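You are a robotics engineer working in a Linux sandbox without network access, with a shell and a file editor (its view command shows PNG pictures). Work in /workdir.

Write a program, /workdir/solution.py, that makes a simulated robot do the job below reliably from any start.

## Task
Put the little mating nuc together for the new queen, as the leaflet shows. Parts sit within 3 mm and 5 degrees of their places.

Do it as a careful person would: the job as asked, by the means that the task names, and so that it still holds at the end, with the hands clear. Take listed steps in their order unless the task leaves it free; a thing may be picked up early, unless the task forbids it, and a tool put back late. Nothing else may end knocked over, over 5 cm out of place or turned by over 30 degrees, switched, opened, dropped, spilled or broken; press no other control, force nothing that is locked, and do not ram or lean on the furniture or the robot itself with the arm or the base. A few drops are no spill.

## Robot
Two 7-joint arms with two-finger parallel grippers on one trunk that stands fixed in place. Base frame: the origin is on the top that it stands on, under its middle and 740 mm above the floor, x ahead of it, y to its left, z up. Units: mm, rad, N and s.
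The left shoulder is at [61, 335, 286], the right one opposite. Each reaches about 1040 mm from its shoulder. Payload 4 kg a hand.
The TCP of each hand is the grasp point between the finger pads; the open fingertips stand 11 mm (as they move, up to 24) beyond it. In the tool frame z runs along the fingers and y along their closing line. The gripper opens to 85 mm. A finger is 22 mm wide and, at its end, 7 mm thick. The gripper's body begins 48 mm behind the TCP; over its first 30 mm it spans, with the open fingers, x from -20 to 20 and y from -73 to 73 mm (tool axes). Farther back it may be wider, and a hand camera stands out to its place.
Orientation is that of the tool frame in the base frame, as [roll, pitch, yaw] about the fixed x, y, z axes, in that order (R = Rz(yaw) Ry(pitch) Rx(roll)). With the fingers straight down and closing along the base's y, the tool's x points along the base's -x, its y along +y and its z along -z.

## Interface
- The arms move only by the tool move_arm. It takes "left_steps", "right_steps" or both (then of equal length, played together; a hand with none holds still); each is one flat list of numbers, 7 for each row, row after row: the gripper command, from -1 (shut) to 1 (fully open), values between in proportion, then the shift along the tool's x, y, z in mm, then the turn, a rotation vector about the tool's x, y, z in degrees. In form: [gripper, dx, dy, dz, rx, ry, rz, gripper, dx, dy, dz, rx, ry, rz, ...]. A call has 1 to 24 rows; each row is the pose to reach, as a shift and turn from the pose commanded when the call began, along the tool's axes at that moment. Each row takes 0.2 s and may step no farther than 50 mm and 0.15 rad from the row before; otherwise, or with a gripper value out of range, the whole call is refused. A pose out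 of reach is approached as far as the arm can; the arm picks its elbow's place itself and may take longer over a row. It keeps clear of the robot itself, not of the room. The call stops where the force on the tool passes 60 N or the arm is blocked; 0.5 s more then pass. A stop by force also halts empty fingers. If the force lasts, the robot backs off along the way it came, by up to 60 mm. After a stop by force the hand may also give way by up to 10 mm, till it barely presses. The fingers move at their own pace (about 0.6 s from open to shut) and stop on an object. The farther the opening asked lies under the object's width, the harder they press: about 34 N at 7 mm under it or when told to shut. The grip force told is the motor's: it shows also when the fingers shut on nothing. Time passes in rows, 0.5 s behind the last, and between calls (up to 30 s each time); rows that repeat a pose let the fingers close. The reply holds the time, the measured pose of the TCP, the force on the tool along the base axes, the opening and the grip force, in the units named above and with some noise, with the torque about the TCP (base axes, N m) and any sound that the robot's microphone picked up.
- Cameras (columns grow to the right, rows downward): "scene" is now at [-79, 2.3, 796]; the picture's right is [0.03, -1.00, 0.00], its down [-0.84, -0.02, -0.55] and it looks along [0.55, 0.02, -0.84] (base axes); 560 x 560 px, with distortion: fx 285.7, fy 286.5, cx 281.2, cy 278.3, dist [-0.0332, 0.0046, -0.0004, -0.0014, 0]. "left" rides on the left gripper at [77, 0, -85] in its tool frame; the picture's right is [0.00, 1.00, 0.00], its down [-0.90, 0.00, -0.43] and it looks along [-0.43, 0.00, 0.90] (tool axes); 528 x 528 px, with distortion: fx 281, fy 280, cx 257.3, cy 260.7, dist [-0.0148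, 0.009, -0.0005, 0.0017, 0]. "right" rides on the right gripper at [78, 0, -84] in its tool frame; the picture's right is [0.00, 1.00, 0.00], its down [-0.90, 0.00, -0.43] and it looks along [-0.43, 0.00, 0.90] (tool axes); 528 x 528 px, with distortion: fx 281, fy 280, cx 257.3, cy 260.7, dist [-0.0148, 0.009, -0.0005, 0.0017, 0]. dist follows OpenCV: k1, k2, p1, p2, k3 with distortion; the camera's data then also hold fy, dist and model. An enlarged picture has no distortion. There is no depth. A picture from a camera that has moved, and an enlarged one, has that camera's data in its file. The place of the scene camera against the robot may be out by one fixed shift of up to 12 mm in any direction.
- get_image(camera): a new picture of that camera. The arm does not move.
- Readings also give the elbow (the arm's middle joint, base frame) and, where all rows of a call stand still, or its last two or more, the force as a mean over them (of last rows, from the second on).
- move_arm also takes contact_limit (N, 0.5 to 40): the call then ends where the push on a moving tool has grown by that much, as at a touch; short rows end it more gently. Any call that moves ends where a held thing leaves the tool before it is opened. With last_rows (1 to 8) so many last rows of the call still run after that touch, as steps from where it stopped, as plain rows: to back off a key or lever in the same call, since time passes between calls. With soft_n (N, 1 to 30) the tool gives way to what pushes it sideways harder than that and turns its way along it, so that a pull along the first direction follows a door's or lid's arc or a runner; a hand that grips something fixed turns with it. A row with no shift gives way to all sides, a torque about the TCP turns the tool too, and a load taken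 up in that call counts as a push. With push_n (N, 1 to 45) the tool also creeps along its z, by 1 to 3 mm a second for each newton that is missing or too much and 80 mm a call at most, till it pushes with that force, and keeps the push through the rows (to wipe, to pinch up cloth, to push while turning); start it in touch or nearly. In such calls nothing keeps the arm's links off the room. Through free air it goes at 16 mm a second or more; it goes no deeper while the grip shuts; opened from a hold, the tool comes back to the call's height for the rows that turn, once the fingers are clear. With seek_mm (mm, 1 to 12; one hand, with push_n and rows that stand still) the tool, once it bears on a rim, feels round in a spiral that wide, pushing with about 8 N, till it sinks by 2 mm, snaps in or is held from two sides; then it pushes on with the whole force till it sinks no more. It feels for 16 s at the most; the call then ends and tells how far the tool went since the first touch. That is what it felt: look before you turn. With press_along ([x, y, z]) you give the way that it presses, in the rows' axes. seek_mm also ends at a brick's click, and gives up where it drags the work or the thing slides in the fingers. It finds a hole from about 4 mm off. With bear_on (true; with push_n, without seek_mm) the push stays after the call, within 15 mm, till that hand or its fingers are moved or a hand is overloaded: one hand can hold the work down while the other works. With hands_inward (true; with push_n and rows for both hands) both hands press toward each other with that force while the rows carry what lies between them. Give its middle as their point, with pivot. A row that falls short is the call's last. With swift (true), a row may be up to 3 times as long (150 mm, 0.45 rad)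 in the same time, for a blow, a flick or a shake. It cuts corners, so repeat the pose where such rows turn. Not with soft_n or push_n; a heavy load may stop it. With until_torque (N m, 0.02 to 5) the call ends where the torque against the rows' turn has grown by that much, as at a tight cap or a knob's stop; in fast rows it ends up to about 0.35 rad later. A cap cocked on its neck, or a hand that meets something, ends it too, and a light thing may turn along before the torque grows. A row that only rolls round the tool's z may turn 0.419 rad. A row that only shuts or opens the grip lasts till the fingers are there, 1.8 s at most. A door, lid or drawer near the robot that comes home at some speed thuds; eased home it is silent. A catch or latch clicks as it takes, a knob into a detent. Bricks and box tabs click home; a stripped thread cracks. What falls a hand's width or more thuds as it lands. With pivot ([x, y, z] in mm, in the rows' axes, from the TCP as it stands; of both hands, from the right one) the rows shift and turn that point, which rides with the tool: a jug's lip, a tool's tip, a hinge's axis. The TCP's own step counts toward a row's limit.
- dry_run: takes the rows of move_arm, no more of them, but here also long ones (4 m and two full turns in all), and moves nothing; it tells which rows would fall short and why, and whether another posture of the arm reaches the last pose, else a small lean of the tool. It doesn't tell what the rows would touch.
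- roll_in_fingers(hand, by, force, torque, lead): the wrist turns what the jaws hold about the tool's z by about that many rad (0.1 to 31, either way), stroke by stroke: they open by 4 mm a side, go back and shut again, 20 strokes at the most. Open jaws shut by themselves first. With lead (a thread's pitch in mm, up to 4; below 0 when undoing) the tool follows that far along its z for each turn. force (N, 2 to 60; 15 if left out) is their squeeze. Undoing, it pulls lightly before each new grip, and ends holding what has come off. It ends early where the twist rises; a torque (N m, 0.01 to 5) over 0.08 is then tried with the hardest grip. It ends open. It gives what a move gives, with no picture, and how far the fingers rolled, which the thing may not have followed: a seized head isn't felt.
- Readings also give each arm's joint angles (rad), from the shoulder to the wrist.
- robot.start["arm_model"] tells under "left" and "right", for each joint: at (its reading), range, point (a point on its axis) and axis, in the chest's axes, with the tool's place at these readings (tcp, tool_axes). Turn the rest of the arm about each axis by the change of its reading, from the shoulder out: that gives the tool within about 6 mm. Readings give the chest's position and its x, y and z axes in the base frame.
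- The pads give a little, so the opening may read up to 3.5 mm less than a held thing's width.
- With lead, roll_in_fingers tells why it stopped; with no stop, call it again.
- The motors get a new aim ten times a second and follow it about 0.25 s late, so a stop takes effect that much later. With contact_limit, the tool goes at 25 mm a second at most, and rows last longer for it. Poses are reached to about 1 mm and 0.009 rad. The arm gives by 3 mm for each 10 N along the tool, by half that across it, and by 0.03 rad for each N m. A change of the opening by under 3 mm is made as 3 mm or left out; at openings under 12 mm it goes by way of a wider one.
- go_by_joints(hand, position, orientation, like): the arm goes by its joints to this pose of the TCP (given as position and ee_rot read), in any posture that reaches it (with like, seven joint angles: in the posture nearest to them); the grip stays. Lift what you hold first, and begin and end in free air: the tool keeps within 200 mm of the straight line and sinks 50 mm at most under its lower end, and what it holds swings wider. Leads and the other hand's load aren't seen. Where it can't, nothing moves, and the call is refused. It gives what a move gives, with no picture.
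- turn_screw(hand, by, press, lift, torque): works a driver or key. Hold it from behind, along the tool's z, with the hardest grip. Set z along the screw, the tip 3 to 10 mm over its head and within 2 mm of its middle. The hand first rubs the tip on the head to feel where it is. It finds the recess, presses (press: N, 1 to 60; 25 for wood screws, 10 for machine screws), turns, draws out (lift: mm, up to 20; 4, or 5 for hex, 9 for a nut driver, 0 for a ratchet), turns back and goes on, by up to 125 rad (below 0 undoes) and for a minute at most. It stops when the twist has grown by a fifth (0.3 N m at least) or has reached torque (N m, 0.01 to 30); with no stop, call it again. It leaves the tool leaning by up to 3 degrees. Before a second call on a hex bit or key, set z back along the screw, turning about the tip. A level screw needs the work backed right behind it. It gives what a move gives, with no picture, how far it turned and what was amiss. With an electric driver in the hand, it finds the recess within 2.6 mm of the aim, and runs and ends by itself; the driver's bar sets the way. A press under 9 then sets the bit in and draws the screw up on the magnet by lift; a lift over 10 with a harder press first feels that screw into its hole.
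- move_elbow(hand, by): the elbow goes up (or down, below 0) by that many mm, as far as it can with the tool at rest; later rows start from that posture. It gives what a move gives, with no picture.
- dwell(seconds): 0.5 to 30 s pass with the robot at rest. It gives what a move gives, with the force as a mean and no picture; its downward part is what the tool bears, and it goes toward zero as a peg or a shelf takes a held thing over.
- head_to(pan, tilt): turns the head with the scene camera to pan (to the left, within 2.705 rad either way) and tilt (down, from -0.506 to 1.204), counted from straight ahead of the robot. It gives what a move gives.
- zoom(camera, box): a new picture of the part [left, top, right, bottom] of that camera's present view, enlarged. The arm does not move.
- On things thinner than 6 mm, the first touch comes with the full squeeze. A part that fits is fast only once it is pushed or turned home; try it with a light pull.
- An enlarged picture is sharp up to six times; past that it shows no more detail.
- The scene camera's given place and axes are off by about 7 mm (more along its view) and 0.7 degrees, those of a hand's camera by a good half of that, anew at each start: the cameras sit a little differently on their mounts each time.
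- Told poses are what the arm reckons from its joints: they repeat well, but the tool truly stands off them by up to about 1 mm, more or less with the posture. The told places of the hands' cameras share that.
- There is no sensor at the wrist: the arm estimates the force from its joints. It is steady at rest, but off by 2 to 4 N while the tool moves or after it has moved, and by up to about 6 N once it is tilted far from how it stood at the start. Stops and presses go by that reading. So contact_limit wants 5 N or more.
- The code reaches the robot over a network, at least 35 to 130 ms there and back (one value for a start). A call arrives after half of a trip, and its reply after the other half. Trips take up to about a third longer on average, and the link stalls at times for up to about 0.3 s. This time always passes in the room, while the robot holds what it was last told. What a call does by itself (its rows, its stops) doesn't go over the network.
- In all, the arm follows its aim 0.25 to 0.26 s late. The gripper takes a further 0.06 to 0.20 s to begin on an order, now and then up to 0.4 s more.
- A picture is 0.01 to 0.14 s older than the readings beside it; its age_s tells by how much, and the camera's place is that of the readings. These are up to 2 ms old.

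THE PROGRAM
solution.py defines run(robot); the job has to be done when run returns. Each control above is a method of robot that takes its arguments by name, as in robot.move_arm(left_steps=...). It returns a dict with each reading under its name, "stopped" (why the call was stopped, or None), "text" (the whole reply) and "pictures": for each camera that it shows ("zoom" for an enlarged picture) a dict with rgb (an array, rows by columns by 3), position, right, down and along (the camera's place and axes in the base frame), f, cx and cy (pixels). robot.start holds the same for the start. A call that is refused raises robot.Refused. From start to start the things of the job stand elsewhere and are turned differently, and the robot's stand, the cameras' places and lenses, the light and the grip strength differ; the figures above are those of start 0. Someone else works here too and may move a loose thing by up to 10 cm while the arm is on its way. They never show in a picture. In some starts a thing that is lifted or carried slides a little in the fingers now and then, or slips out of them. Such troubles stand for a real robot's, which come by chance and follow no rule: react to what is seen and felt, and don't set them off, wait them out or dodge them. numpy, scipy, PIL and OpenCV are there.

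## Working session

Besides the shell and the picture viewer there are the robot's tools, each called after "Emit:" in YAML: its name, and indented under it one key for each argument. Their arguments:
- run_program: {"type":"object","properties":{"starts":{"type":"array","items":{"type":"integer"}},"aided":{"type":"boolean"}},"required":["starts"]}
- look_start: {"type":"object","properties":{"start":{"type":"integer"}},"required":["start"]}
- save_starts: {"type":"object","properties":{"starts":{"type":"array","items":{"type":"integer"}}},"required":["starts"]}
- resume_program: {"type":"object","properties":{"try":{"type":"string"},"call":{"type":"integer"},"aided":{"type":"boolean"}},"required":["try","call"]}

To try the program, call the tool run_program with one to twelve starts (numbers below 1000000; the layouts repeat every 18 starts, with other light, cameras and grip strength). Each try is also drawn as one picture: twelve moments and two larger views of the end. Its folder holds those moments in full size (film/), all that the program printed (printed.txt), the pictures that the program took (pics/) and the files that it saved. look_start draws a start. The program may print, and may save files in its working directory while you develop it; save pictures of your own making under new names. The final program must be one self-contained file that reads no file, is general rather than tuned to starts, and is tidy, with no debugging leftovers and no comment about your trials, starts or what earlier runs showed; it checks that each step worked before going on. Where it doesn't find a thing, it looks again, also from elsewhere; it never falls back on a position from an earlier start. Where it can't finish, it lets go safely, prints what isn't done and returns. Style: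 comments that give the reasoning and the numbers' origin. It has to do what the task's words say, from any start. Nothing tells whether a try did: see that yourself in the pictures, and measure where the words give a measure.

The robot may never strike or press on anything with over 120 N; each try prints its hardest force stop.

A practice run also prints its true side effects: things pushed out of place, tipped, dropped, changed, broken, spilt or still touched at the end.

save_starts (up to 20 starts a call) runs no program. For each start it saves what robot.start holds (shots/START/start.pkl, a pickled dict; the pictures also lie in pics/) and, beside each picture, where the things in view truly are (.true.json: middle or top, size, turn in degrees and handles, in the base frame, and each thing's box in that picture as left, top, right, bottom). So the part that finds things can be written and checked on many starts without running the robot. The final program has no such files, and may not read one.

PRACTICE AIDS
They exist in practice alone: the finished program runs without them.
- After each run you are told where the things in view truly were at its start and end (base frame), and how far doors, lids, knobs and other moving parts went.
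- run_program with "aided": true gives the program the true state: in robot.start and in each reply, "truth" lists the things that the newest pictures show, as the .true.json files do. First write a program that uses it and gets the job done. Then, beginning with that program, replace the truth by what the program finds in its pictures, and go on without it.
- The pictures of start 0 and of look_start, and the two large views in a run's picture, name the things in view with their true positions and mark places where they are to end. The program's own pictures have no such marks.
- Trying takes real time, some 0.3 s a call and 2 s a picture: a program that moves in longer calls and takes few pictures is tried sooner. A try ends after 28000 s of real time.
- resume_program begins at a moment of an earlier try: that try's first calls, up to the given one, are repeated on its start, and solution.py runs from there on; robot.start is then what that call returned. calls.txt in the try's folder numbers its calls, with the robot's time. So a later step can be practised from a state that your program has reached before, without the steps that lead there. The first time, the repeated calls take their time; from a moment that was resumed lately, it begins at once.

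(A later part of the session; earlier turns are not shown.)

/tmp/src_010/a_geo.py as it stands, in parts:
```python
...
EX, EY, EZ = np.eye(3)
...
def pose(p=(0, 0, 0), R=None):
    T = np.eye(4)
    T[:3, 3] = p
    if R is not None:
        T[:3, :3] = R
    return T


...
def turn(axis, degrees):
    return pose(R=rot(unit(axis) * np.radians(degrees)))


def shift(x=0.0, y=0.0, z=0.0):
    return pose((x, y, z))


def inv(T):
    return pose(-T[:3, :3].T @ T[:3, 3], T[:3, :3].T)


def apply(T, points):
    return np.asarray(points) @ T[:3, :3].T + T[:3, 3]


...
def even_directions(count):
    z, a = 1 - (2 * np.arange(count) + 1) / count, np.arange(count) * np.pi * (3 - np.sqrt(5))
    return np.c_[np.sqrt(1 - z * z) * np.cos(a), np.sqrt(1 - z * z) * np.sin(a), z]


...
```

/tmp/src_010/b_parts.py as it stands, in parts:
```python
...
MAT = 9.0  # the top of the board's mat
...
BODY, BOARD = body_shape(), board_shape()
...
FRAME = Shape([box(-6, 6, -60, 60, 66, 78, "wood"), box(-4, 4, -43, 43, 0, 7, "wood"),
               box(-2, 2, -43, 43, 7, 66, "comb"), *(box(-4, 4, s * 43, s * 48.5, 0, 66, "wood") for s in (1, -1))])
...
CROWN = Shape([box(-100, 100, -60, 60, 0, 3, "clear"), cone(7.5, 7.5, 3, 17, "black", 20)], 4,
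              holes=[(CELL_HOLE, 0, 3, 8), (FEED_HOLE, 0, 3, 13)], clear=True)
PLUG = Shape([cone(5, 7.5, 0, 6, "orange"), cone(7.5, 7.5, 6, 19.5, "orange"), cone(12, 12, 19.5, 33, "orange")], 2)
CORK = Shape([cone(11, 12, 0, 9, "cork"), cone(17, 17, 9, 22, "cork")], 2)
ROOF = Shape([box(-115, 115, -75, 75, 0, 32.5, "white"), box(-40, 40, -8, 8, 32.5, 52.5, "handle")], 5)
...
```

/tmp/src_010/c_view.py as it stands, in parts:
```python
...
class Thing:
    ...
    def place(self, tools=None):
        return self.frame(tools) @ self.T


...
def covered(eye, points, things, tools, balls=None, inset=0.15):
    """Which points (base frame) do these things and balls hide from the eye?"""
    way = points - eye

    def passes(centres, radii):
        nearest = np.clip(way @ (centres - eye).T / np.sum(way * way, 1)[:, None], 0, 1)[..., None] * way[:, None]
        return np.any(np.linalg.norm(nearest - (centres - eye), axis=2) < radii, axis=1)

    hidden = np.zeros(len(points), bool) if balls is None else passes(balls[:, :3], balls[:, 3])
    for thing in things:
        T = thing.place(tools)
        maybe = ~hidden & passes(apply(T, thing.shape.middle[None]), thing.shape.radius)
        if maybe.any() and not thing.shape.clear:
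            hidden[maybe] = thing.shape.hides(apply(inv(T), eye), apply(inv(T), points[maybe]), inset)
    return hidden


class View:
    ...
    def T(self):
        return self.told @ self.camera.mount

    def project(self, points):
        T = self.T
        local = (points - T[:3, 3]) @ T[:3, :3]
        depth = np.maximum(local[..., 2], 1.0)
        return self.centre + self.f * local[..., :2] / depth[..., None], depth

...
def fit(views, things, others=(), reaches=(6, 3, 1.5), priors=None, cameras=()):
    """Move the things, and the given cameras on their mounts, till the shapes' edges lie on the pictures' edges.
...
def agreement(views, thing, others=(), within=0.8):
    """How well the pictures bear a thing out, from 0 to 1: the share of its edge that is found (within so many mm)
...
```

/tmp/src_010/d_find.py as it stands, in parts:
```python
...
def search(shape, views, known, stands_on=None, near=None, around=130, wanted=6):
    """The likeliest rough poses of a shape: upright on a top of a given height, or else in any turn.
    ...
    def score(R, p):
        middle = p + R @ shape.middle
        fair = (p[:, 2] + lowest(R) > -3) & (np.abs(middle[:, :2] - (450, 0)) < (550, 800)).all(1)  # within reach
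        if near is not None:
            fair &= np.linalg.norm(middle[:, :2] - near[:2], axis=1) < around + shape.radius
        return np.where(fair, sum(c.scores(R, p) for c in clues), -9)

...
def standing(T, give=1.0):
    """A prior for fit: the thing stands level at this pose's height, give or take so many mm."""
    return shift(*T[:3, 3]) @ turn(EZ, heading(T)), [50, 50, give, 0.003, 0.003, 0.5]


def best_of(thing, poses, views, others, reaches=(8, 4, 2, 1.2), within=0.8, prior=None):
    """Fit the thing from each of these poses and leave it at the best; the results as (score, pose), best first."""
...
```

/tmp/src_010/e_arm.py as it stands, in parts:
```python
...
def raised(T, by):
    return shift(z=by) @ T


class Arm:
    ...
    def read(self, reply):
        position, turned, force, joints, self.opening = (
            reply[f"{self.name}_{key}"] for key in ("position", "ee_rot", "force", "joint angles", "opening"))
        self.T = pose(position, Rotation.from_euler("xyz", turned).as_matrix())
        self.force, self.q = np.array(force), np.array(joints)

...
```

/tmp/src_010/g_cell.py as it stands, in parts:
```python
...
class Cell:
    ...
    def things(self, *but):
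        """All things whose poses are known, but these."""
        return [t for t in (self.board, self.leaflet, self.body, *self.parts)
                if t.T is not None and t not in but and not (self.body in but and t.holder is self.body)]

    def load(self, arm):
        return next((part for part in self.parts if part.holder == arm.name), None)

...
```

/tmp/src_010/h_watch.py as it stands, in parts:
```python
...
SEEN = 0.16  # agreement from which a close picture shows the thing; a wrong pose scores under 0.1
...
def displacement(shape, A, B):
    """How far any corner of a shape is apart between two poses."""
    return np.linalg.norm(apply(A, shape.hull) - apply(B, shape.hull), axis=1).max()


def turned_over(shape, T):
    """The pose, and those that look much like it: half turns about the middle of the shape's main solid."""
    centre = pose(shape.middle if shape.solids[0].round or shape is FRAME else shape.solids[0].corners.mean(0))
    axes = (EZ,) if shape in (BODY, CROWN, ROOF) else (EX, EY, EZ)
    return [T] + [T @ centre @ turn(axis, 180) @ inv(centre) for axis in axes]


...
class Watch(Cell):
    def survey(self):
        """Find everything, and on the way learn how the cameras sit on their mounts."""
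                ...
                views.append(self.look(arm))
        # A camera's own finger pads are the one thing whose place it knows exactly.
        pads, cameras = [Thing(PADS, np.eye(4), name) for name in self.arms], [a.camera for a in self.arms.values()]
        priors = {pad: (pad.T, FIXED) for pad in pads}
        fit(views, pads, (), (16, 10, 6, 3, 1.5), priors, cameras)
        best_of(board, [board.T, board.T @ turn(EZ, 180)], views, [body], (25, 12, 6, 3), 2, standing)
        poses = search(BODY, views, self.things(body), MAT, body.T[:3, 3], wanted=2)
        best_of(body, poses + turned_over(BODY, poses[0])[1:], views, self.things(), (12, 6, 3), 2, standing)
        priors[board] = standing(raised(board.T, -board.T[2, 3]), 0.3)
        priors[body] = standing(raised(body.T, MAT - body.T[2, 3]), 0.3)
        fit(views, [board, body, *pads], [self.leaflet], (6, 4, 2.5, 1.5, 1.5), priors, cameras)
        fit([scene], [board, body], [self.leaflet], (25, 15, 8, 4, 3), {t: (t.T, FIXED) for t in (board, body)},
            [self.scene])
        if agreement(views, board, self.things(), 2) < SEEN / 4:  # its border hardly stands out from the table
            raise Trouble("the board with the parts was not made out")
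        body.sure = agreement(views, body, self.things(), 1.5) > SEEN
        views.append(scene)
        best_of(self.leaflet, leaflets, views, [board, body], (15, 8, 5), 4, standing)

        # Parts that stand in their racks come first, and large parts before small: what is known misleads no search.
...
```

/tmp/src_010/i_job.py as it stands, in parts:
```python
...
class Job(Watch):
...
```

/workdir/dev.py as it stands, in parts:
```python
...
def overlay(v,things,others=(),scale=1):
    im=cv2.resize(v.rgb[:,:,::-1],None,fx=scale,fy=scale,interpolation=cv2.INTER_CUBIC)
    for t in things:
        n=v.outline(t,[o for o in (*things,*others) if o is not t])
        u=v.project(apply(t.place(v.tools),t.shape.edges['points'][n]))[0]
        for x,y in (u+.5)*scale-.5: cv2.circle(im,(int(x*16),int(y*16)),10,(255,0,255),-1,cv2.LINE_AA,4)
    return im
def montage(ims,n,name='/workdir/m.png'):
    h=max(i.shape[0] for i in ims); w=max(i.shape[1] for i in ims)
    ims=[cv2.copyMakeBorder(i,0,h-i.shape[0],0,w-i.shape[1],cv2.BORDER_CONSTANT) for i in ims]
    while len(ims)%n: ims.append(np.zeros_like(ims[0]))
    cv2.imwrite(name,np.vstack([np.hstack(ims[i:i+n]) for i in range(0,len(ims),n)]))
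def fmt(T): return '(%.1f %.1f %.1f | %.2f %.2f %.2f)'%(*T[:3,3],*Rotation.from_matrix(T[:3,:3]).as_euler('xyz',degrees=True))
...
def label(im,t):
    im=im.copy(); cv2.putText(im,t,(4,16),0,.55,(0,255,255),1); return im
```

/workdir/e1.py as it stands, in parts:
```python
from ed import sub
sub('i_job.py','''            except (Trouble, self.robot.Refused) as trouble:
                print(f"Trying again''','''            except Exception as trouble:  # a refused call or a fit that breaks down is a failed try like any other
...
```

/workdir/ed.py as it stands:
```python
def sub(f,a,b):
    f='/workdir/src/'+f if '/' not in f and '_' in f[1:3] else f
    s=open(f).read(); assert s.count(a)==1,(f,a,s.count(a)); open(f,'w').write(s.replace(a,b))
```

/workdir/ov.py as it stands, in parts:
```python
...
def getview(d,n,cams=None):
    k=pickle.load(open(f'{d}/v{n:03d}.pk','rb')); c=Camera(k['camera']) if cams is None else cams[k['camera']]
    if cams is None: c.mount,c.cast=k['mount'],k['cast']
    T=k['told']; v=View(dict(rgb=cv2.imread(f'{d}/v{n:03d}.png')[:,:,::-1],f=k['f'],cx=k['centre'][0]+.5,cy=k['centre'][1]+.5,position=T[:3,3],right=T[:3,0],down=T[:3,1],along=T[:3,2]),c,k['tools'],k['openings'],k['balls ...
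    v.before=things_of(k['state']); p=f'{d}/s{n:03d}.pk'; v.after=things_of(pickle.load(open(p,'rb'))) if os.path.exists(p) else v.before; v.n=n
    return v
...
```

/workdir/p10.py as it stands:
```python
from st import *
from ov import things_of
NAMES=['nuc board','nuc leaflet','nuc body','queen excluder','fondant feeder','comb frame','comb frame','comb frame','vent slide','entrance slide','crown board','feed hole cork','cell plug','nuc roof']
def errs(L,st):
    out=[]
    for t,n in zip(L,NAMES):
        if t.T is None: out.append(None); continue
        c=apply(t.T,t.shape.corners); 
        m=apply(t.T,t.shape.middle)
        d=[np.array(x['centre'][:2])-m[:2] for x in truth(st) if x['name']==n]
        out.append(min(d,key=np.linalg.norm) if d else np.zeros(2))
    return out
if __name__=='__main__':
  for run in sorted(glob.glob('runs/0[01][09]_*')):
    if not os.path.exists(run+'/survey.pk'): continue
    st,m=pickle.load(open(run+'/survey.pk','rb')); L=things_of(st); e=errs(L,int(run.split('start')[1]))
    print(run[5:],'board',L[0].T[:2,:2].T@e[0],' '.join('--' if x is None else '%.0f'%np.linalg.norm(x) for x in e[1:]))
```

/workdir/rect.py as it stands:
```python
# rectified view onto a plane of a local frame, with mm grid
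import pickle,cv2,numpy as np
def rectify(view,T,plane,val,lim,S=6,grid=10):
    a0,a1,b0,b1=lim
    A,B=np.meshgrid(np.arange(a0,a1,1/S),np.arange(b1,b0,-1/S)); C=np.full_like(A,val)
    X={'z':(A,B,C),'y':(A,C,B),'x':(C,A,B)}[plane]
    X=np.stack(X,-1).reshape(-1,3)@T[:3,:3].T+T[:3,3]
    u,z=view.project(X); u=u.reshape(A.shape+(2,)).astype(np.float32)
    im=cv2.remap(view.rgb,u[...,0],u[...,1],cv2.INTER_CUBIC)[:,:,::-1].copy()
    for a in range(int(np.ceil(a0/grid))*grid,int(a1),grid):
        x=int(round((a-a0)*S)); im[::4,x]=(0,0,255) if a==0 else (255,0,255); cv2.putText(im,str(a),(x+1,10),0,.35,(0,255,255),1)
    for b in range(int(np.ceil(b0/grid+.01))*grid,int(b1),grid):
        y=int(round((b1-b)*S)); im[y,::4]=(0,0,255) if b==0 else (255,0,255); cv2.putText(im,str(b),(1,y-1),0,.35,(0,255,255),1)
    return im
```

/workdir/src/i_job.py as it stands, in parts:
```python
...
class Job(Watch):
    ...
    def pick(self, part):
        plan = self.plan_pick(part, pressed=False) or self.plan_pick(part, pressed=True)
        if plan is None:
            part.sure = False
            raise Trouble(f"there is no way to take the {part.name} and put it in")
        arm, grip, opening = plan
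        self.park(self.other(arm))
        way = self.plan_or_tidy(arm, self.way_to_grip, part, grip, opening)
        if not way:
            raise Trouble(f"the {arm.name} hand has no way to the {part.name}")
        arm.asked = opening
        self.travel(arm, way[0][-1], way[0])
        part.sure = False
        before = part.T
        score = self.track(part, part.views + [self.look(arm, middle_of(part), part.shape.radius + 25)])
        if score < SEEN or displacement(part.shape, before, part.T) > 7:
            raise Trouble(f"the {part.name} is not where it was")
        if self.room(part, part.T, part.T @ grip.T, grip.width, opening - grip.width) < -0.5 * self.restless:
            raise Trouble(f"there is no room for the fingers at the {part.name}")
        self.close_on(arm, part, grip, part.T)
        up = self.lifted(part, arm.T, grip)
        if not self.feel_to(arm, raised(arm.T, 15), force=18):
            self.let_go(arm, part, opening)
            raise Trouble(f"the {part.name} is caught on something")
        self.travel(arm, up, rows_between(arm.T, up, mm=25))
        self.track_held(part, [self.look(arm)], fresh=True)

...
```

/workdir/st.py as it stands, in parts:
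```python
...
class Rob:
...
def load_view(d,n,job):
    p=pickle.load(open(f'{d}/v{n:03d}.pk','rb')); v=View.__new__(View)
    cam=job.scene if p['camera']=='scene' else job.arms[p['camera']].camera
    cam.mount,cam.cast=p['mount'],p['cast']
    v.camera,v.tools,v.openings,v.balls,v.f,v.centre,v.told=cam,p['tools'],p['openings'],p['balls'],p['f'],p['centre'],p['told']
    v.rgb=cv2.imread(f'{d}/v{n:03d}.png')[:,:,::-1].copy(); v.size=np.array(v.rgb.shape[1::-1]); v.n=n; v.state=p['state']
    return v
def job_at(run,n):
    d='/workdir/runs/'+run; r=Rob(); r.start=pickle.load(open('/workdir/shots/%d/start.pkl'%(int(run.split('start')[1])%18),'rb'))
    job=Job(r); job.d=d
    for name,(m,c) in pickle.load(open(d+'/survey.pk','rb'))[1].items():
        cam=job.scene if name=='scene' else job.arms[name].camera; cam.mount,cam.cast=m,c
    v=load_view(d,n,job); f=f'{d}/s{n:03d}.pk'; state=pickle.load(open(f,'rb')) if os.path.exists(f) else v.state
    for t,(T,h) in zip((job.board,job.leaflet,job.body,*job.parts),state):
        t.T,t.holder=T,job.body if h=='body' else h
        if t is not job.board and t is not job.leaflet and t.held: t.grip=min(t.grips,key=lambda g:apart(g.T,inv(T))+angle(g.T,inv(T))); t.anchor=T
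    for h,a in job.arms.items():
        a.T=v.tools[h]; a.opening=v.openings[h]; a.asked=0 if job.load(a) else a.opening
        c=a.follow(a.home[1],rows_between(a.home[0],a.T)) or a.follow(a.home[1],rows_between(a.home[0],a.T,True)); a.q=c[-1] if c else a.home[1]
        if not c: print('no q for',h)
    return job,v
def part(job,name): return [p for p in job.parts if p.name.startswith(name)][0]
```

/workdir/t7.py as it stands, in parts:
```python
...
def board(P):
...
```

View /workdir/m.png

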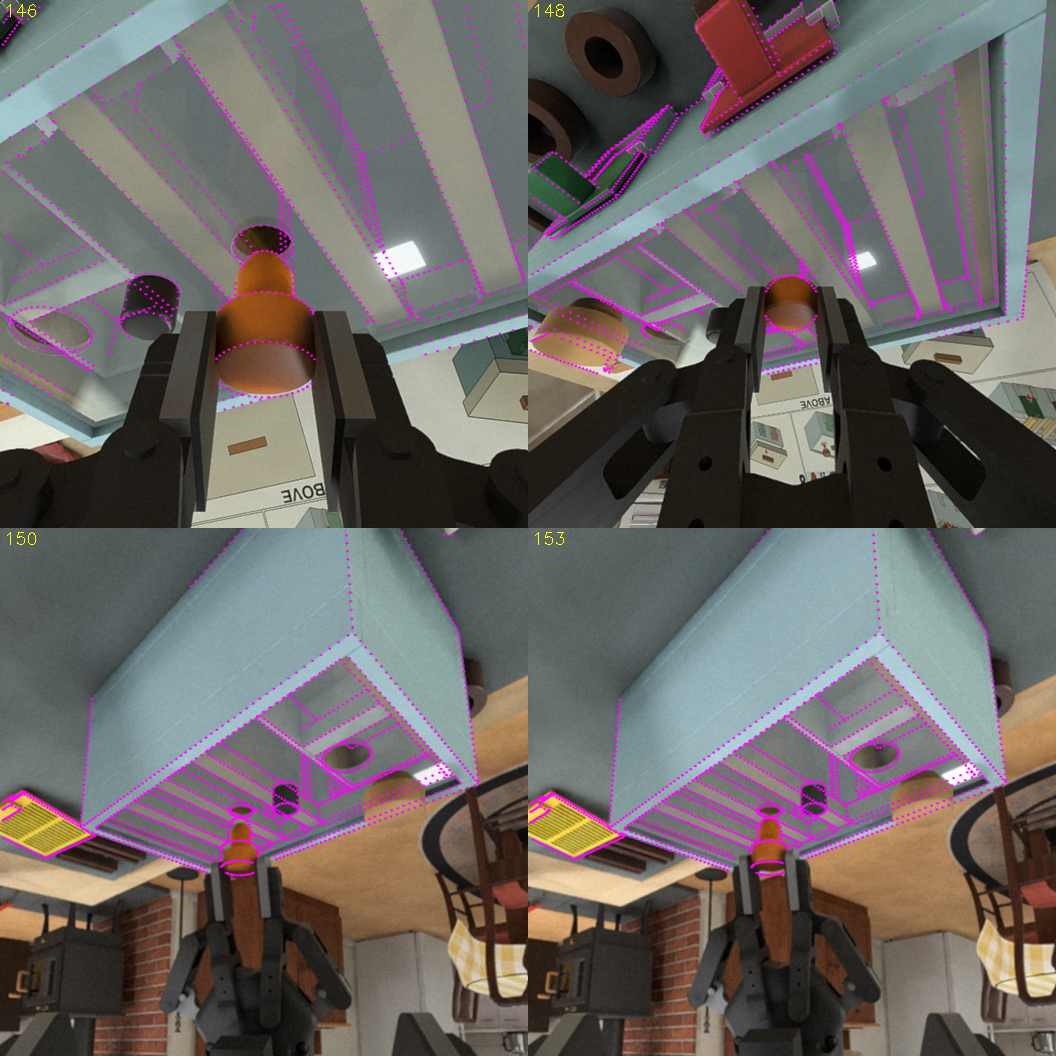

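```bash
cd /workdir; export OMP_NUM_THREADS=1 OPENBLAS_NUM_THREADS=1; cat > ov1.py <<'E'
# ov1.py RUN part n... : only this part's outline, cropped round it
from ov import *
names=['board','leaflet','body','queen','feeder','f1','f2','f3','vent','entrance','crown','cork','plug','roof']
a=sys.argv[1:]; ims=[]
for x in a:
    if x in names: k=names.index(x); continue
    if not x.isdigit(): d=x if x[0]=='/' else 'runs/'+x; continue
    v=getview(d,int(x)); L=v.after; t=L[k]; L=[u for u in L if u.T is not None]
    im=overlay(v,[t],L,2); c,dep=v.project(apply(t.place(v.tools),t.shape.middle)); r=2*(t.shape.radius*1.3+15)*v.f/dep
    M=np.array([[200/r,0,200-2*c[0]*200/r],[0,200/r,200-2*c[1]*200/r]]); ims.append(label(cv2.warpAffine(im,M,(400,400)),x))
montage(ims,min(4,len(ims)))
E
python ov1.py 010_start19 cork 239 240 241 242 244 245 246 247
```

```text
(no output)
```

View /workdir/m.png

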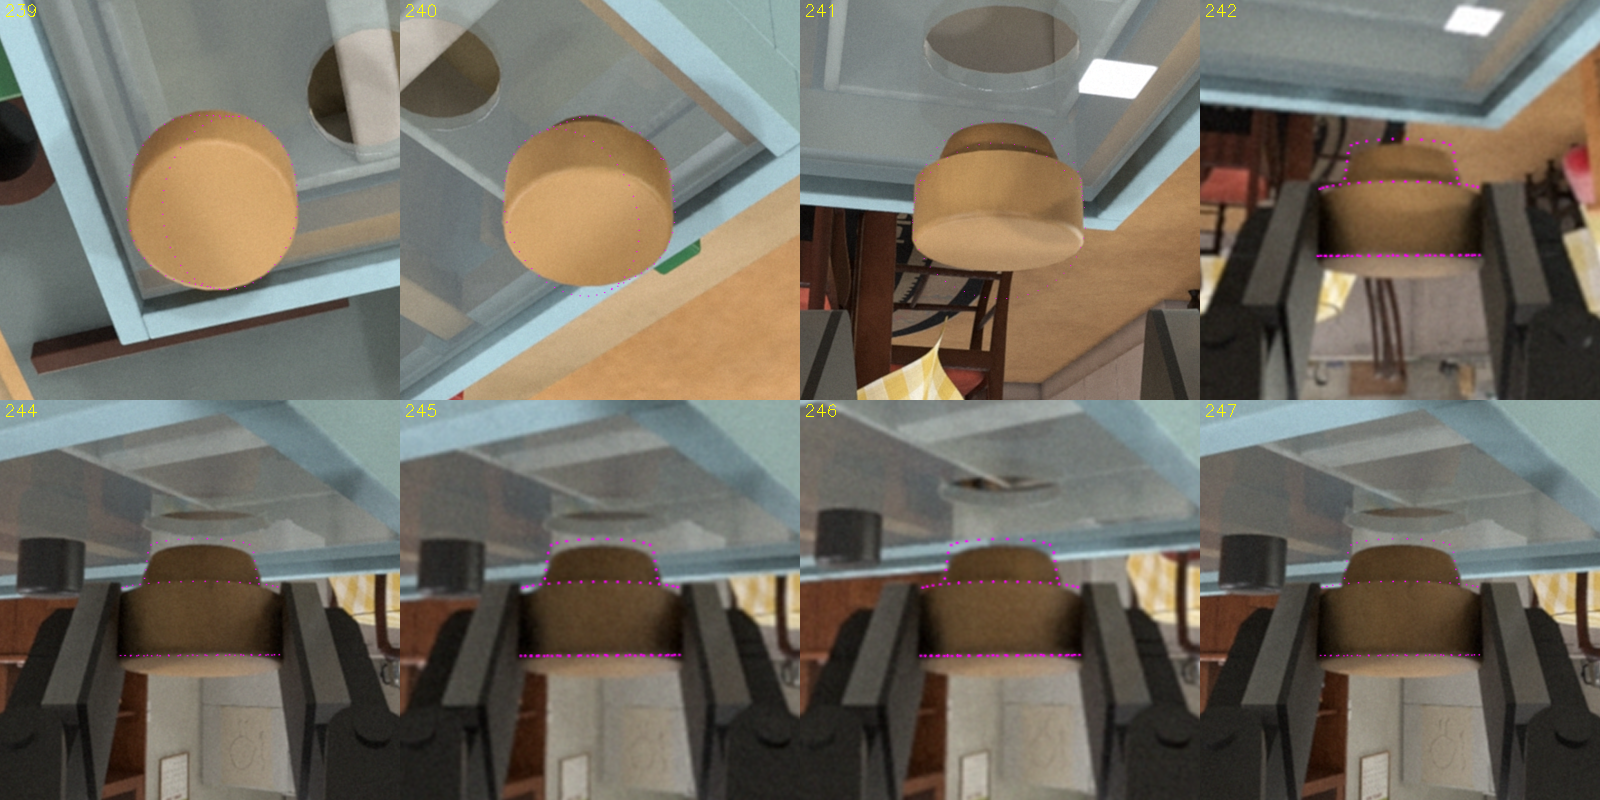

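```bash
cd /workdir; export OMP_NUM_THREADS=1 OPENBLAS_NUM_THREADS=1; python lg.py 010_start27 27-32 60 | grep -v "^#" | cut -c1-200; python lg.py 010_start38 | grep -n crown; python lg.py 010_start30 | grep crown; grep -l "DROP crown" runs/010*/log.txt
```

```text
crown board v156l v157l
 best crown board spot 0.16 0.15 0.00 0.00 0.00 0.00 0.00 0.00 (556.4 377.3 9.4|1.5 -0.3 89.9) v158l v159l
 best crown board inspect 0.24 0.16 0.11 0.07 (537.6 355.8 19.0|178.8 -4.4 -88.5)
 best crown board inspect 0.40 0.24 (537.6 355.8 18.9|-178.8 4.5 91.5)
== no plan 0.0s
== no plan 0.1s
!!!! Trouble('there is no way to take the crown board and put it in')

crown board v160r v161r v162l v163l v164l v165l v166s
 best crown board spot 0.18 0.14 0.06 0.04 0.03 0.02 0.01 0.00 (557.3 382.6 6.0|-0.8 0.2 89.9) v167l v168l
 best crown board inspect 0.68 0.10 0.00 0.00 (536.9 339.0 20.3|179.4 4.3 91.4)
 best crown board inspect 0.68 0.44 (536.9 339.0 20.3|179.4 4.3 91.4)
== no plan 0.0s
== no plan 0.1s
!!!! Trouble('there is no way to take the crown board and put it in')

crown board v169l v170l
 best crown board inspect 0.54 0.05 0.00 0.00 (537.4 337.9 20.8|179.9 3.9 91.5)
 best crown board inspect 0.53 0.49 (537.4 337.8 20.8|-180.0 3.8 91.5)
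== no plan 0.0s
== no plan 0.1s
!!!! Trouble('there is no way to take the crown board and put it in')

crown board v171l v172l
 best crown board inspect 0.59 0.10 0.05 0.00 (537.2 338.5 20.9|-180.0 4.3 91.3)
 best crown board inspect 0.59 0.57 (537.2 338.5 20.9|180.0 4.2 91.3)
== no plan 0.0s
== no plan 0.1s
!!!! Trouble('there is no way to take the crown board and put it in')

crown board v173r v174r v175l v176l v177l v178l v179s
 best crown board spot 0.18 0.17 0.14 0.12 0.08 0.08 0.04 0.04 (372.6 -222.8 10.0|-179.9 0.5 -89.9) v180r v181r
 best crown board inspect 0.03 0.02 0.01 0.00 (414.0 -227.4 13.5|-1.6 -0.6 25.5)
 best crown board inspect 0.03 0.03 (413.4 -227.8 14.5|-1.9 -0.4 25.4) v182r v183r
 best crown board inspect 0.05 0.05 0.03 0.00 (390.2 -215.5 28.4|-179.8 -6.2 -41.3)
 best crown board inspect 0.06 0.06 (390.0 -214.6 29.8|-179.8 -5.7 -42.2)
!!!! Trouble('the crown board is nowhere to be seen')

crown board v184r v185r v186l v187l v188l v189l v190s
 best crown board spot 0.31 0.25 0.22 0.22 0.20 0.17 0.06 0.05 (557.4 372.8 2.4|-4.6 0.8 89.6) v191l v192l
 best crown board inspect 0.84 0.56 0.06 0.01 (537.5 338.1 17.9|-0.1 4.3 91.4)
 best crown board inspect 0.84 0.56 (537.5 338.1 17.9|-0.1 4.3 91.4)
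== plan crown board left w 15 31 cost 0.2 (20.0 0.0 30.5|180.0 0.0 30.0) lean 4 0.1s
 ENTRY crown board (-1.3 -0.3 0.1|-0.2 0.2 0.0)

9:8 crown board t 437 447 entries 0 'the crown board has left the fingers'
10:9 crown board t 449 573 entries 20 'the crown board does not go in'
11:10 crown board t 575 700 entries 22 'the crown board does not go in'
12:11 crown board t 704 714 entries 0 'there is no place to lay the crown board down'
13:12 crown board t 739 845 entries 22 'the crown board does not go in'
14:13 crown board t 849 859 entries 0 'there is no place to lay the crown board down'
15:14 crown board t 882 996 entries 22 'the crown board does not go in'
9 crown board t 479 485 entries 0 'the left hand got no proper grip on the crown board'
10 crown board t 487 494 entries 0 'there is no way to take the crown board and put it in'
11 crown board t 498 534 entries 0 'there is no way to take the crown board and put it in'
12 crown board t 538 547 entries 0 'there is no way to take the crown board and put it in'
13 crown board t 551 554 entries 0 'there is no way to take the crown board and put it in'
14 crown board t 558 710 entries 22 'the crown board does not go in'
15 crown board t 713 864 entries 22 'the crown board does not go in'
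runs/010_start27/log.txt
runs/010_start36/log.txt
runs/010_start38/log.txt
runs/010_start43/log.txt
```

```bash
cd /workdir; export OMP_NUM_THREADS=1 OPENBLAS_NUM_THREADS=1; python lg.py 010_start38 9-9 26 | grep -v "^#.* [lr] \(close\|feel\|jaws\)" | cut -c1-220;  python lg.py 010_start30 10-14 50 | grep -v "^#.* [lr] \(close\|feel\|jaws\)" | cut -c1-220 | head -48
```

```text
crown board v87l v88l
 best crown board spot 0.23 0.14 0.00 0.00 0.00 0.00 0.00 0.00 (722.4 149.8 19.8|-1.3 1.7 44.7) v89l v90l
 best crown board inspect 0.36 0.27 0.25 0.01 (731.3 194.7 18.9|-0.5 1.4 -135.0)
 best crown board inspect 0.36 0.29 (731.3 194.7 18.9|-0.5 1.3 -135.1)
== plan crown board left w 15 31 cost 0.0 (20.0 0.0 30.5|180.0 0.0 0.0) lean 1 0.2s
#262 t467 l travel n=11 err [ 0.1 -0.1 -0.5] 0.28 F [-0.1 0.2 0.7] o31.7  v91l 0.52 d3.2 (731.1 194.1 19.9|0.7 0.8 -135.1) inbody (255.7 -204.8 10.0|0.6 0.7 169.0)
#268 t473 l travel n=2 err [ 0. -0.5 0.6] 0.00 F [-0.9 -0.8 -1.4] o15.5  v92l 0.43 d1.2 slid (0.5 0.1 -0.0|-0.0 0.4 -0.3) inbody (254.9 -205.3 51.1|0.5 0.5 168.9)
#271 t480 l travel n=27 err [ 0.3 -0.1 0.7] 0.06 F [-0.9 1. -0.6] o15.5  v93l 0.44 d0.3 slid (0.5 0.1 0.2|-0.0 0.4 -0.3) inbody (0.1 -0.3 154.4|-0.0 0.0 -0.0) |b 0.28 d0.5
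 ENTRY crown board False (-0.3 -0.5 4.5|-0.1 -0.0 -0.2)
#277 t488 l rise_to n=2 err [-0.4 0.8 0.4] 0.16 F [ 0.1 0. -1.5] o15.5  v95l 0.38 d0.4 slid (0.6 0.1 0.2|-0.0 0.4 -0.3) inbody (0.5 0.3 120.2|-0.2 -0.0 -0.3) |b 0.28 d0.5
 ENTRY crown board False (-0.4 -0.1 4.5|-0.1 -0.0 -0.2)
#283 t493 l rise_to n=2 err [0.6 0.6 0.3] 0.11 F [-1.2 -0.4 -1.5] o15.5  v97l v98r |b 0.40 d1.7 0.38 d0.4 JOINT slid (0.5 0.1 0.4|-0.0 0.4 -0.3) inbody (0.3 0.2 119.7|-0.2 -0.1 -0.2)

crown board v94l v95l
 best crown board inspect 0.73 0.28 0.10 0.00 (551.2 384.0 23.5|-179.8 -0.2 91.5)
 best crown board inspect 0.73 0.73 (551.2 384.0 23.5|-179.8 -0.2 91.5)
== no plan 0.0s
== no plan 0.1s
!!!! Trouble('there is no way to take the crown board and put it in')

crown board v96r v97r v98l v99l v100l v101l v102s
 best crown board spot 0.39 0.38 0.36 0.28 0.26 0.19 0.02 0.01 (552.1 347.8 22.0|-179.8 0.2 -88.7) v103l v104l
 best crown board inspect 0.66 0.40 0.40 0.11 (550.4 383.6 22.3|-179.9 -0.1 91.4)
 best crown board inspect 0.66 0.65 (550.4 383.6 22.3|-179.9 -0.1 91.4)
== no plan 0.0s
== no plan 0.1s
!!!! Trouble('there is no way to take the crown board and put it in')

crown board v105l v106l
 best crown board inspect 0.72 0.38 0.31 0.02 (551.0 383.8 23.0|-179.6 -0.3 91.5)
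 best crown board inspect 0.72 0.70 (551.0 383.8 23.0|-179.6 -0.3 91.5)
== no plan 0.0s
== no plan 0.1s
!!!! Trouble('there is no way to take the crown board and put it in')

crown board v107l v108l
 best crown board inspect 0.66 0.39 0.37 0.06 (551.1 384.3 22.8|-179.9 -0.1 91.4)
 best crown board inspect 0.66 0.65 (551.1 384.3 22.8|-179.9 -0.1 91.4)
== no plan 0.0s
== no plan 0.1s
!!!! Trouble('there is no way to take the crown board and put it in')

crown board v109r v110r v111l v112l v113l v114l v115s
 best crown board spot 0.37 0.31 0.31 0.13 0.09 0.01 0.00 0.00 (549.0 420.8 16.6|2.7 0.1 91.4) v116l v117l
 best crown board inspect 0.34 0.28 0.22 0.00 (550.0 421.6 19.9|-0.0 0.0 91.4)
 best crown board inspect 0.42 0.34 (549.8 423.2 18.9|-0.4 -0.7 -88.4)
== plan crown board left w 15 31 cost 0.8 (20.0 0.0 30.5|180.0 0.0 -60.0) lean 1 0.3s
#333 t601 l travel n=31 err [ 0.1 -0.1 0.5] 0.17 F [-1.2 -1.2 -0.2] o30.8  v118l 0.55 d1.8 (549.9 423.5 19.3|-0.5 -0.0 -88.6) inbody (-141.2 -355.7 10.3|-0.5 0.0 89.1)
#339 t607 l travel n=1 err [-0.1 -0.1 0.6] 0.11 F [ 0.5 -1.7 -3.1] o15.6  v119l 0.40 d0.7 slid (-0.5 -0.0 0.3|0.0 -0.3 0.1) inbody (-141.3 -356.0 36.3|-0.4 0.2 89.1)
#342 t616 l travel n=38 err [-0.7 0.4 -0.5] 0.51 F [ 0.2 -1. -0.7] o15.6  v120l v121r |b 0.49 d1.2 0.24 d0.5 JOINT slid (-0.2 -0.1 0.1|0.1 -0.3 0.1) inbody (0.9 -1.0 152.9|-0.2 -0.3 -0.4)
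 ENTRY crown board False (0.2 -0.2 4.7|0.1 -0.2 0.0)
#350 t627 l rise_to n=2 err [-0.2 -0.5 -1.6] 0.43 F [-0.9 -2.5 -0.3] o15.6  v124l v125r |b 0.41 d0.6 0.25 d0.2 JOINT slid (-0.2 -0.1 0.2|0.0 -0.3 0.1) inbody (0.3 0.3 118.2|-0.1 0.2 -0.2)
 ENTRY crown board False (0.2 0.6 4.8|0.1 -0.2 -0.2)
```

```bash
cd /workdir; export OMP_NUM_THREADS=1 OPENBLAS_NUM_THREADS=1; python ov1.py crown 010_start38 89 90 91 93 010_start30 116 117 118 120 010_start27 158 159 191 192
```

```text
(no output)
```

View /workdir/m.png

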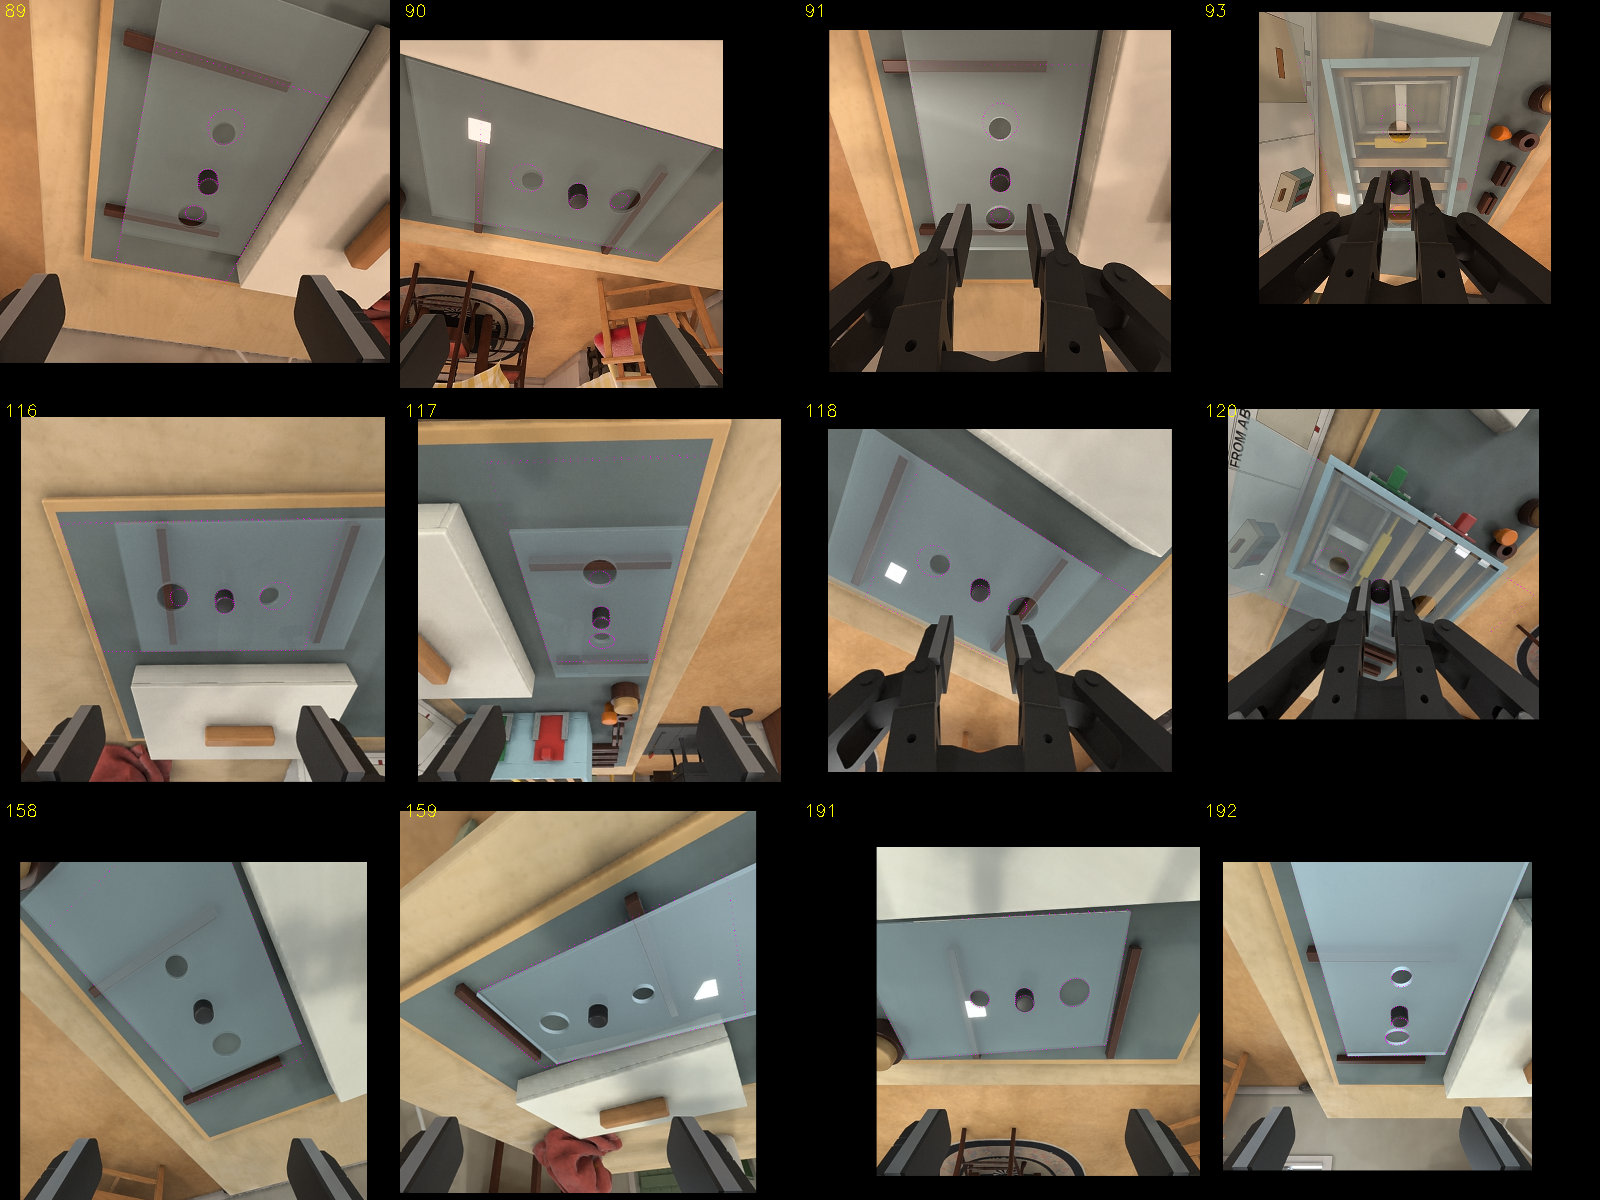

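```bash
cd /workdir; export OMP_NUM_THREADS=1 OPENBLAS_NUM_THREADS=1; python - <<'E'
from ed import sub
sub('h_watch.py','''def turned_over(shape, T):
    """The pose, and those that look much like it: half turns about the middle of the shape's main solid."""
    centre = pose(shape.middle if shape.solids[0].round or shape is FRAME else shape.solids[0].corners.mean(0))
    axes = (EZ,) if shape in (BODY, CROWN, ROOF) else (EX, EY, EZ)
    return [T] + [T @ centre @ turn(axis, 180) @ inv(centre) for axis in axes]
''','''def lookalikes(shape, T):
    """The pose, and those that look much like it: half turns about the middle of the shape's main solid, or about the
    crown board's knob. The stubby round parts have nearly the same outline however they lie."""
    centres = [shape.middle if shape in (FRAME, CORK, PLUG) else shape.solids[0].corners.mean(0)]
    centres += [shape.solids[1].corners.mean(0)] * (shape is CROWN)
    turns = [turn(axis, 180) for axis in ((EZ,) if shape in (BODY, CROWN, ROOF) else (EX, EY, EZ))]
    if shape in (CORK, PLUG):
        turns = [pose(R=Rotation.align_vectors([axis], [EZ])[0].as_matrix()) for axis in even_directions(30)]
    return [T] + [T @ pose(centre) @ R @ pose(-centre) for centre in centres for R in turns]
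''')
s=open('src/h_watch.py').read().replace('turned_over','lookalikes'); open('src/h_watch.py','w').write(s)
sub('c_view.py','''        if maybe.any() and not thing.shape.clear:
''','''        if maybe.any() and not (thing.shape.clear and thing.held):  # the carried crown board has to be looked through
''')
sub('d_find.py','''        if near is not None:
            fair &=''','''        fair &= (R[:, 2, 2] > 0.2) | (not shape.clear)  # so wide a sheet doesn't land on its back
        if near is not None:
            fair &=''')
E
cat > q2.py <<'E'
import glob,re,collections,numpy as np
D=collections.defaultdict(list)
for f in sorted(glob.glob('runs/0[01][09]_*/log.txt')):
    for b in open(f).read().split('==== install ')[1:]:
        m=re.search(r'== plan .*?view \d+ \w+ pick\n +track ([a-z ]+) (\d\.\d\d) d([\d.]+)',b,re.S)
        if m: D[m[1],'inspect' in b[:m.start()]].append((float(m[2]),float(m[3]),f[5:16]))
for k in sorted(D): print(k,len(D[k]),' '.join('%.2f/%.0f'%x[:2] for x in sorted(D[k])[:12]), 'med %.2f'%np.median([x[0] for x in D[k]]))
E
python q2.py
```

```text
('cell plug', False) 18 0.35/2 0.39/1 0.42/1 0.45/2 0.47/1 0.52/2 0.54/0 0.54/1 0.54/2 0.56/1 0.58/1 0.58/2 med 0.55
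('cell plug', True) 3 0.49/0 0.51/0 0.56/1 med 0.51
('comb frame', False) 66 0.00/0 0.00/0 0.25/2 0.46/1 0.50/1 0.50/1 0.51/1 0.51/3 0.52/1 0.52/1 0.52/2 0.53/1 med 0.59
('comb frame', True) 17 0.00/0 0.00/0 0.00/0 0.00/0 0.00/0 0.00/0 0.00/0 0.14/0 0.37/2 0.52/1 0.53/0 0.54/0 med 0.37
('cork', False) 18 0.45/2 0.51/0 0.51/1 0.53/1 0.56/2 0.59/1 0.60/1 0.63/1 0.64/0 0.64/1 0.64/2 0.66/1 med 0.64
('cork', True) 5 0.29/1 0.39/1 0.53/1 0.66/1 0.68/0 med 0.53
('crown board', False) 20 0.21/2 0.72/2 0.72/2 0.76/1 0.77/1 0.78/1 0.78/2 0.78/2 0.78/3 0.78/3 0.79/1 0.79/1 med 0.79
('crown board', True) 5 0.52/3 0.55/2 0.72/1 0.79/0 0.83/0 med 0.72
('entrance slide', False) 3 0.62/1 0.63/2 0.75/1 med 0.63
('entrance slide', True) 25 0.25/0 0.34/0 0.55/1 0.62/0 0.67/0 0.69/0 0.69/0 0.69/1 0.70/0 0.71/0 0.71/0 0.72/1 med 0.75
('feeder', False) 19 0.43/1 0.46/1 0.47/1 0.50/2 0.51/1 0.52/1 0.52/2 0.55/1 0.56/1 0.56/2 0.57/2 0.58/0 med 0.56
('feeder', True) 10 0.32/0 0.34/1 0.40/1 0.43/0 0.48/0 0.50/0 0.53/0 0.57/0 0.64/0 0.67/0 med 0.49
('queen excluder', False) 21 0.55/2 0.59/1 0.60/1 0.61/0 0.61/1 0.61/1 0.61/1 0.61/2 0.62/1 0.62/1 0.62/1 0.63/1 med 0.62
('queen excluder', True) 9 0.43/3 0.45/0 0.48/1 0.49/0 0.53/0 0.53/1 0.59/0 0.60/0 0.63/0 med 0.53
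('roof', False) 16 0.53/1 0.56/1 0.56/2 0.56/2 0.56/2 0.57/3 0.58/1 0.58/1 0.59/1 0.59/1 0.60/1 0.60/2 med 0.58
('roof', True) 6 0.38/0 0.53/1 0.56/0 0.59/2 0.60/0 0.61/0 med 0.57
('vent slide', False) 4 0.46/0 0.48/3 0.49/2 0.55/1 med 0.48
('vent slide', True) 19 0.35/1 0.55/1 0.57/0 0.58/1 0.59/0 0.64/0 0.64/0 0.65/1 0.67/0 0.69/0 0.72/0 0.75/0 med 0.69
```

```bash
cd /workdir; export OMP_NUM_THREADS=1 OPENBLAS_NUM_THREADS=1; cat > rs.py <<'E'
# replay the survey of stored runs
from p10 import *
def replay(run,verbose=False):
    d='/workdir/runs/'+run; r=Rob(); r.start=pickle.load(open('/workdir/shots/%d/start.pkl'%(int(run.split('start')[1])%18),'rb'))
    job=Job(r); n=[0]; job.vs=[]
    job.play=job.park=job.go_and_see=lambda *a,**k:None
    def look(arm,*a):
        n[0]+=1; cam=arm.camera if arm else job.scene; m,c=cam.mount,cam.cast
        v=load_view(d,n[0],job); cam.mount,cam.cast=m,c; job.vs.append(v); return v
    job.look=look; job.survey(); return job
if __name__=='__main__':
  for run in sys.argv[1:]:
    t=time.process_time(); job=replay(run); L=[job.board,job.leaflet,job.body,*job.parts]; e=errs(L,int(run.split('start')[1]))
    print(run,'board',L[0].T[:2,:2].T@e[0],'%.2f'%agreement(job.vs[2:],job.board,job.things(),1.5),' '.join('--' if x is None else '%.0f'%np.linalg.norm(x) for x in e[1:]),'%.0fs'%(time.process_time()-t),flush=True)
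E
cat > q3.py <<'E'
from rs import *
_b=best_of
import dev,st
job=replay('010_start30'); views=job.vs[2:]; b=job.board; T=b.T
for dx in range(-32,33,8):
    r=best_of(b,[T@shift(dx)],views,[job.body,job.leaflet],(6,3,2),1.5,standing); print(dx,'%.3f'%r[0][0],fmt(inv(T)@b.T))
for reaches in ((25,12,6,3),(12,6,3)):
    r=best_of(b,[T],views,[job.body],reaches,2,standing); print(reaches,'%.3f'%r[0][0],fmt(inv(T)@b.T))
E
python q3.py
```

```text
-32 0.075 (-32.2 -0.0 -0.6 | 0.03 -0.03 -0.02)
-24 0.080 (-22.8 -0.0 -0.6 | 0.03 -0.01 -0.02)
-16 0.074 (-16.4 -0.0 -0.7 | 0.04 -0.01 -0.02)
-8 0.076 (-6.2 0.0 -0.5 | 0.02 -0.04 -0.01)
0 0.086 (0.0 -0.1 -0.5 | 0.02 0.02 -0.01)
8 0.097 (10.9 -0.0 -0.4 | -0.00 -0.05 -0.01)
16 0.172 (17.7 -0.0 -0.4 | -0.03 -0.02 -0.01)
24 0.103 (24.0 -0.1 -0.7 | 0.04 0.03 -0.02)
32 0.095 (35.2 -0.0 -0.6 | 0.02 -0.01 -0.01)
(25, 12, 6, 3) 0.181 (17.7 -0.0 -0.4 | -0.04 -0.02 -0.01)
(12, 6, 3) 0.091 (0.0 -0.0 -0.5 | 0.01 0.01 -0.01)
```

```bash
cd /workdir; export OMP_NUM_THREADS=1 OPENBLAS_NUM_THREADS=1; python - <<'E'
from ed import sub
sub('h_watch.py','''        priors[board] = standing(raised(board.T, -board.T[2, 3]), 0.3)
        priors[body] = standing(raised(body.T, MAT - body.T[2, 3]), 0.3)
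        fit(views, [board, body, *pads], [self.leaflet], (6, 4, 2.5, 1.5, 1.5), priors, cameras)
''','''        for reaches in ((6, 4, 2.5), (4, 2.5, 1.5, 1.5)):
            # The board's rim and racks are rows of like edges, in which a fit may settle one edge off.
            shifted = [board.T @ shift(*way) for way in itertools.product((0, -16, 16, -32, 32), (0, -10, 10))]
            best_of(board, shifted, views, [body, self.leaflet], (10, 5, 3), 1.5, standing)
            priors[board] = standing(raised(board.T, -board.T[2, 3]), 0.3)
            priors[body] = standing(raised(body.T, MAT - body.T[2, 3]), 0.3)
            fit(views, [board, body, *pads], [self.leaflet], reaches, priors, cameras)
''')
sub('i_job.py','''        if score < SEEN or displacement(part.shape, before, part.T) > 7:
''','''        if score < SEEN * (1 if part.views else 2) or displacement(part.shape, before, part.T) > 7:
''')
E
(python rs.py 010_start30 010_start41 010_start27 009_start25 009_start29 009_start20 > /tmp/a.txt &  python rs.py 010_start19 010_start33 010_start38 009_start18 009_start23 009_start32 > /tmp/b.txt; wait); cat /tmp/a.txt /tmp/b.txt
```

```text
010_start30 board [-0.01  0.26] 0.43 8 0 1 1 3 2 3 0 0 0 1 1 1 37s
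010_start41 board [-0.18  1.34] 0.45 1 0 0 -- 2 1 2 1 837 1 0 1 0 39s
010_start27 board [0.39 0.47] 0.50 1 0 2 1 1 1 1 6 1 1 1 9 1 37s
009_start25 board [0.55 0.29] 0.47 2 0 1 1 1 1 2 0 1 0 0 0 0 37s
009_start29 board [-0.02  1.49] 0.39 4 1 0 0 2 2 2 0 3 0 0 0 1 39s
009_start20 board [0.71 1.61] 0.43 1 1 1 1 1 1 1 2 1 1 1 2 1 39s
010_start19 board [-0.27  0.25] 0.42 2 1 1 0 1 1 1 1 1 1 1 1 1 27s
010_start33 board [-0.08  0.31] 0.41 1 1 1 1 1 1 1 0 0 1 0 1 1 36s
010_start38 board [-0.19  0.79] 0.47 2 0 0 0 1 1 2 1 1 1 0 0 1 43s
009_start18 board [1.02 1.26] 0.41 0 1 1 1 2 1 1 2 2 2 2 1 1 42s
009_start23 board [0.19 1.48] 0.43 1 0 1 1 1 2 2 1 6 0 1 1 0 41s
009_start32 board [0.74 0.76] 0.45 1 1 2 1 2 3 2 1 4 1 2 2 1 39s
```

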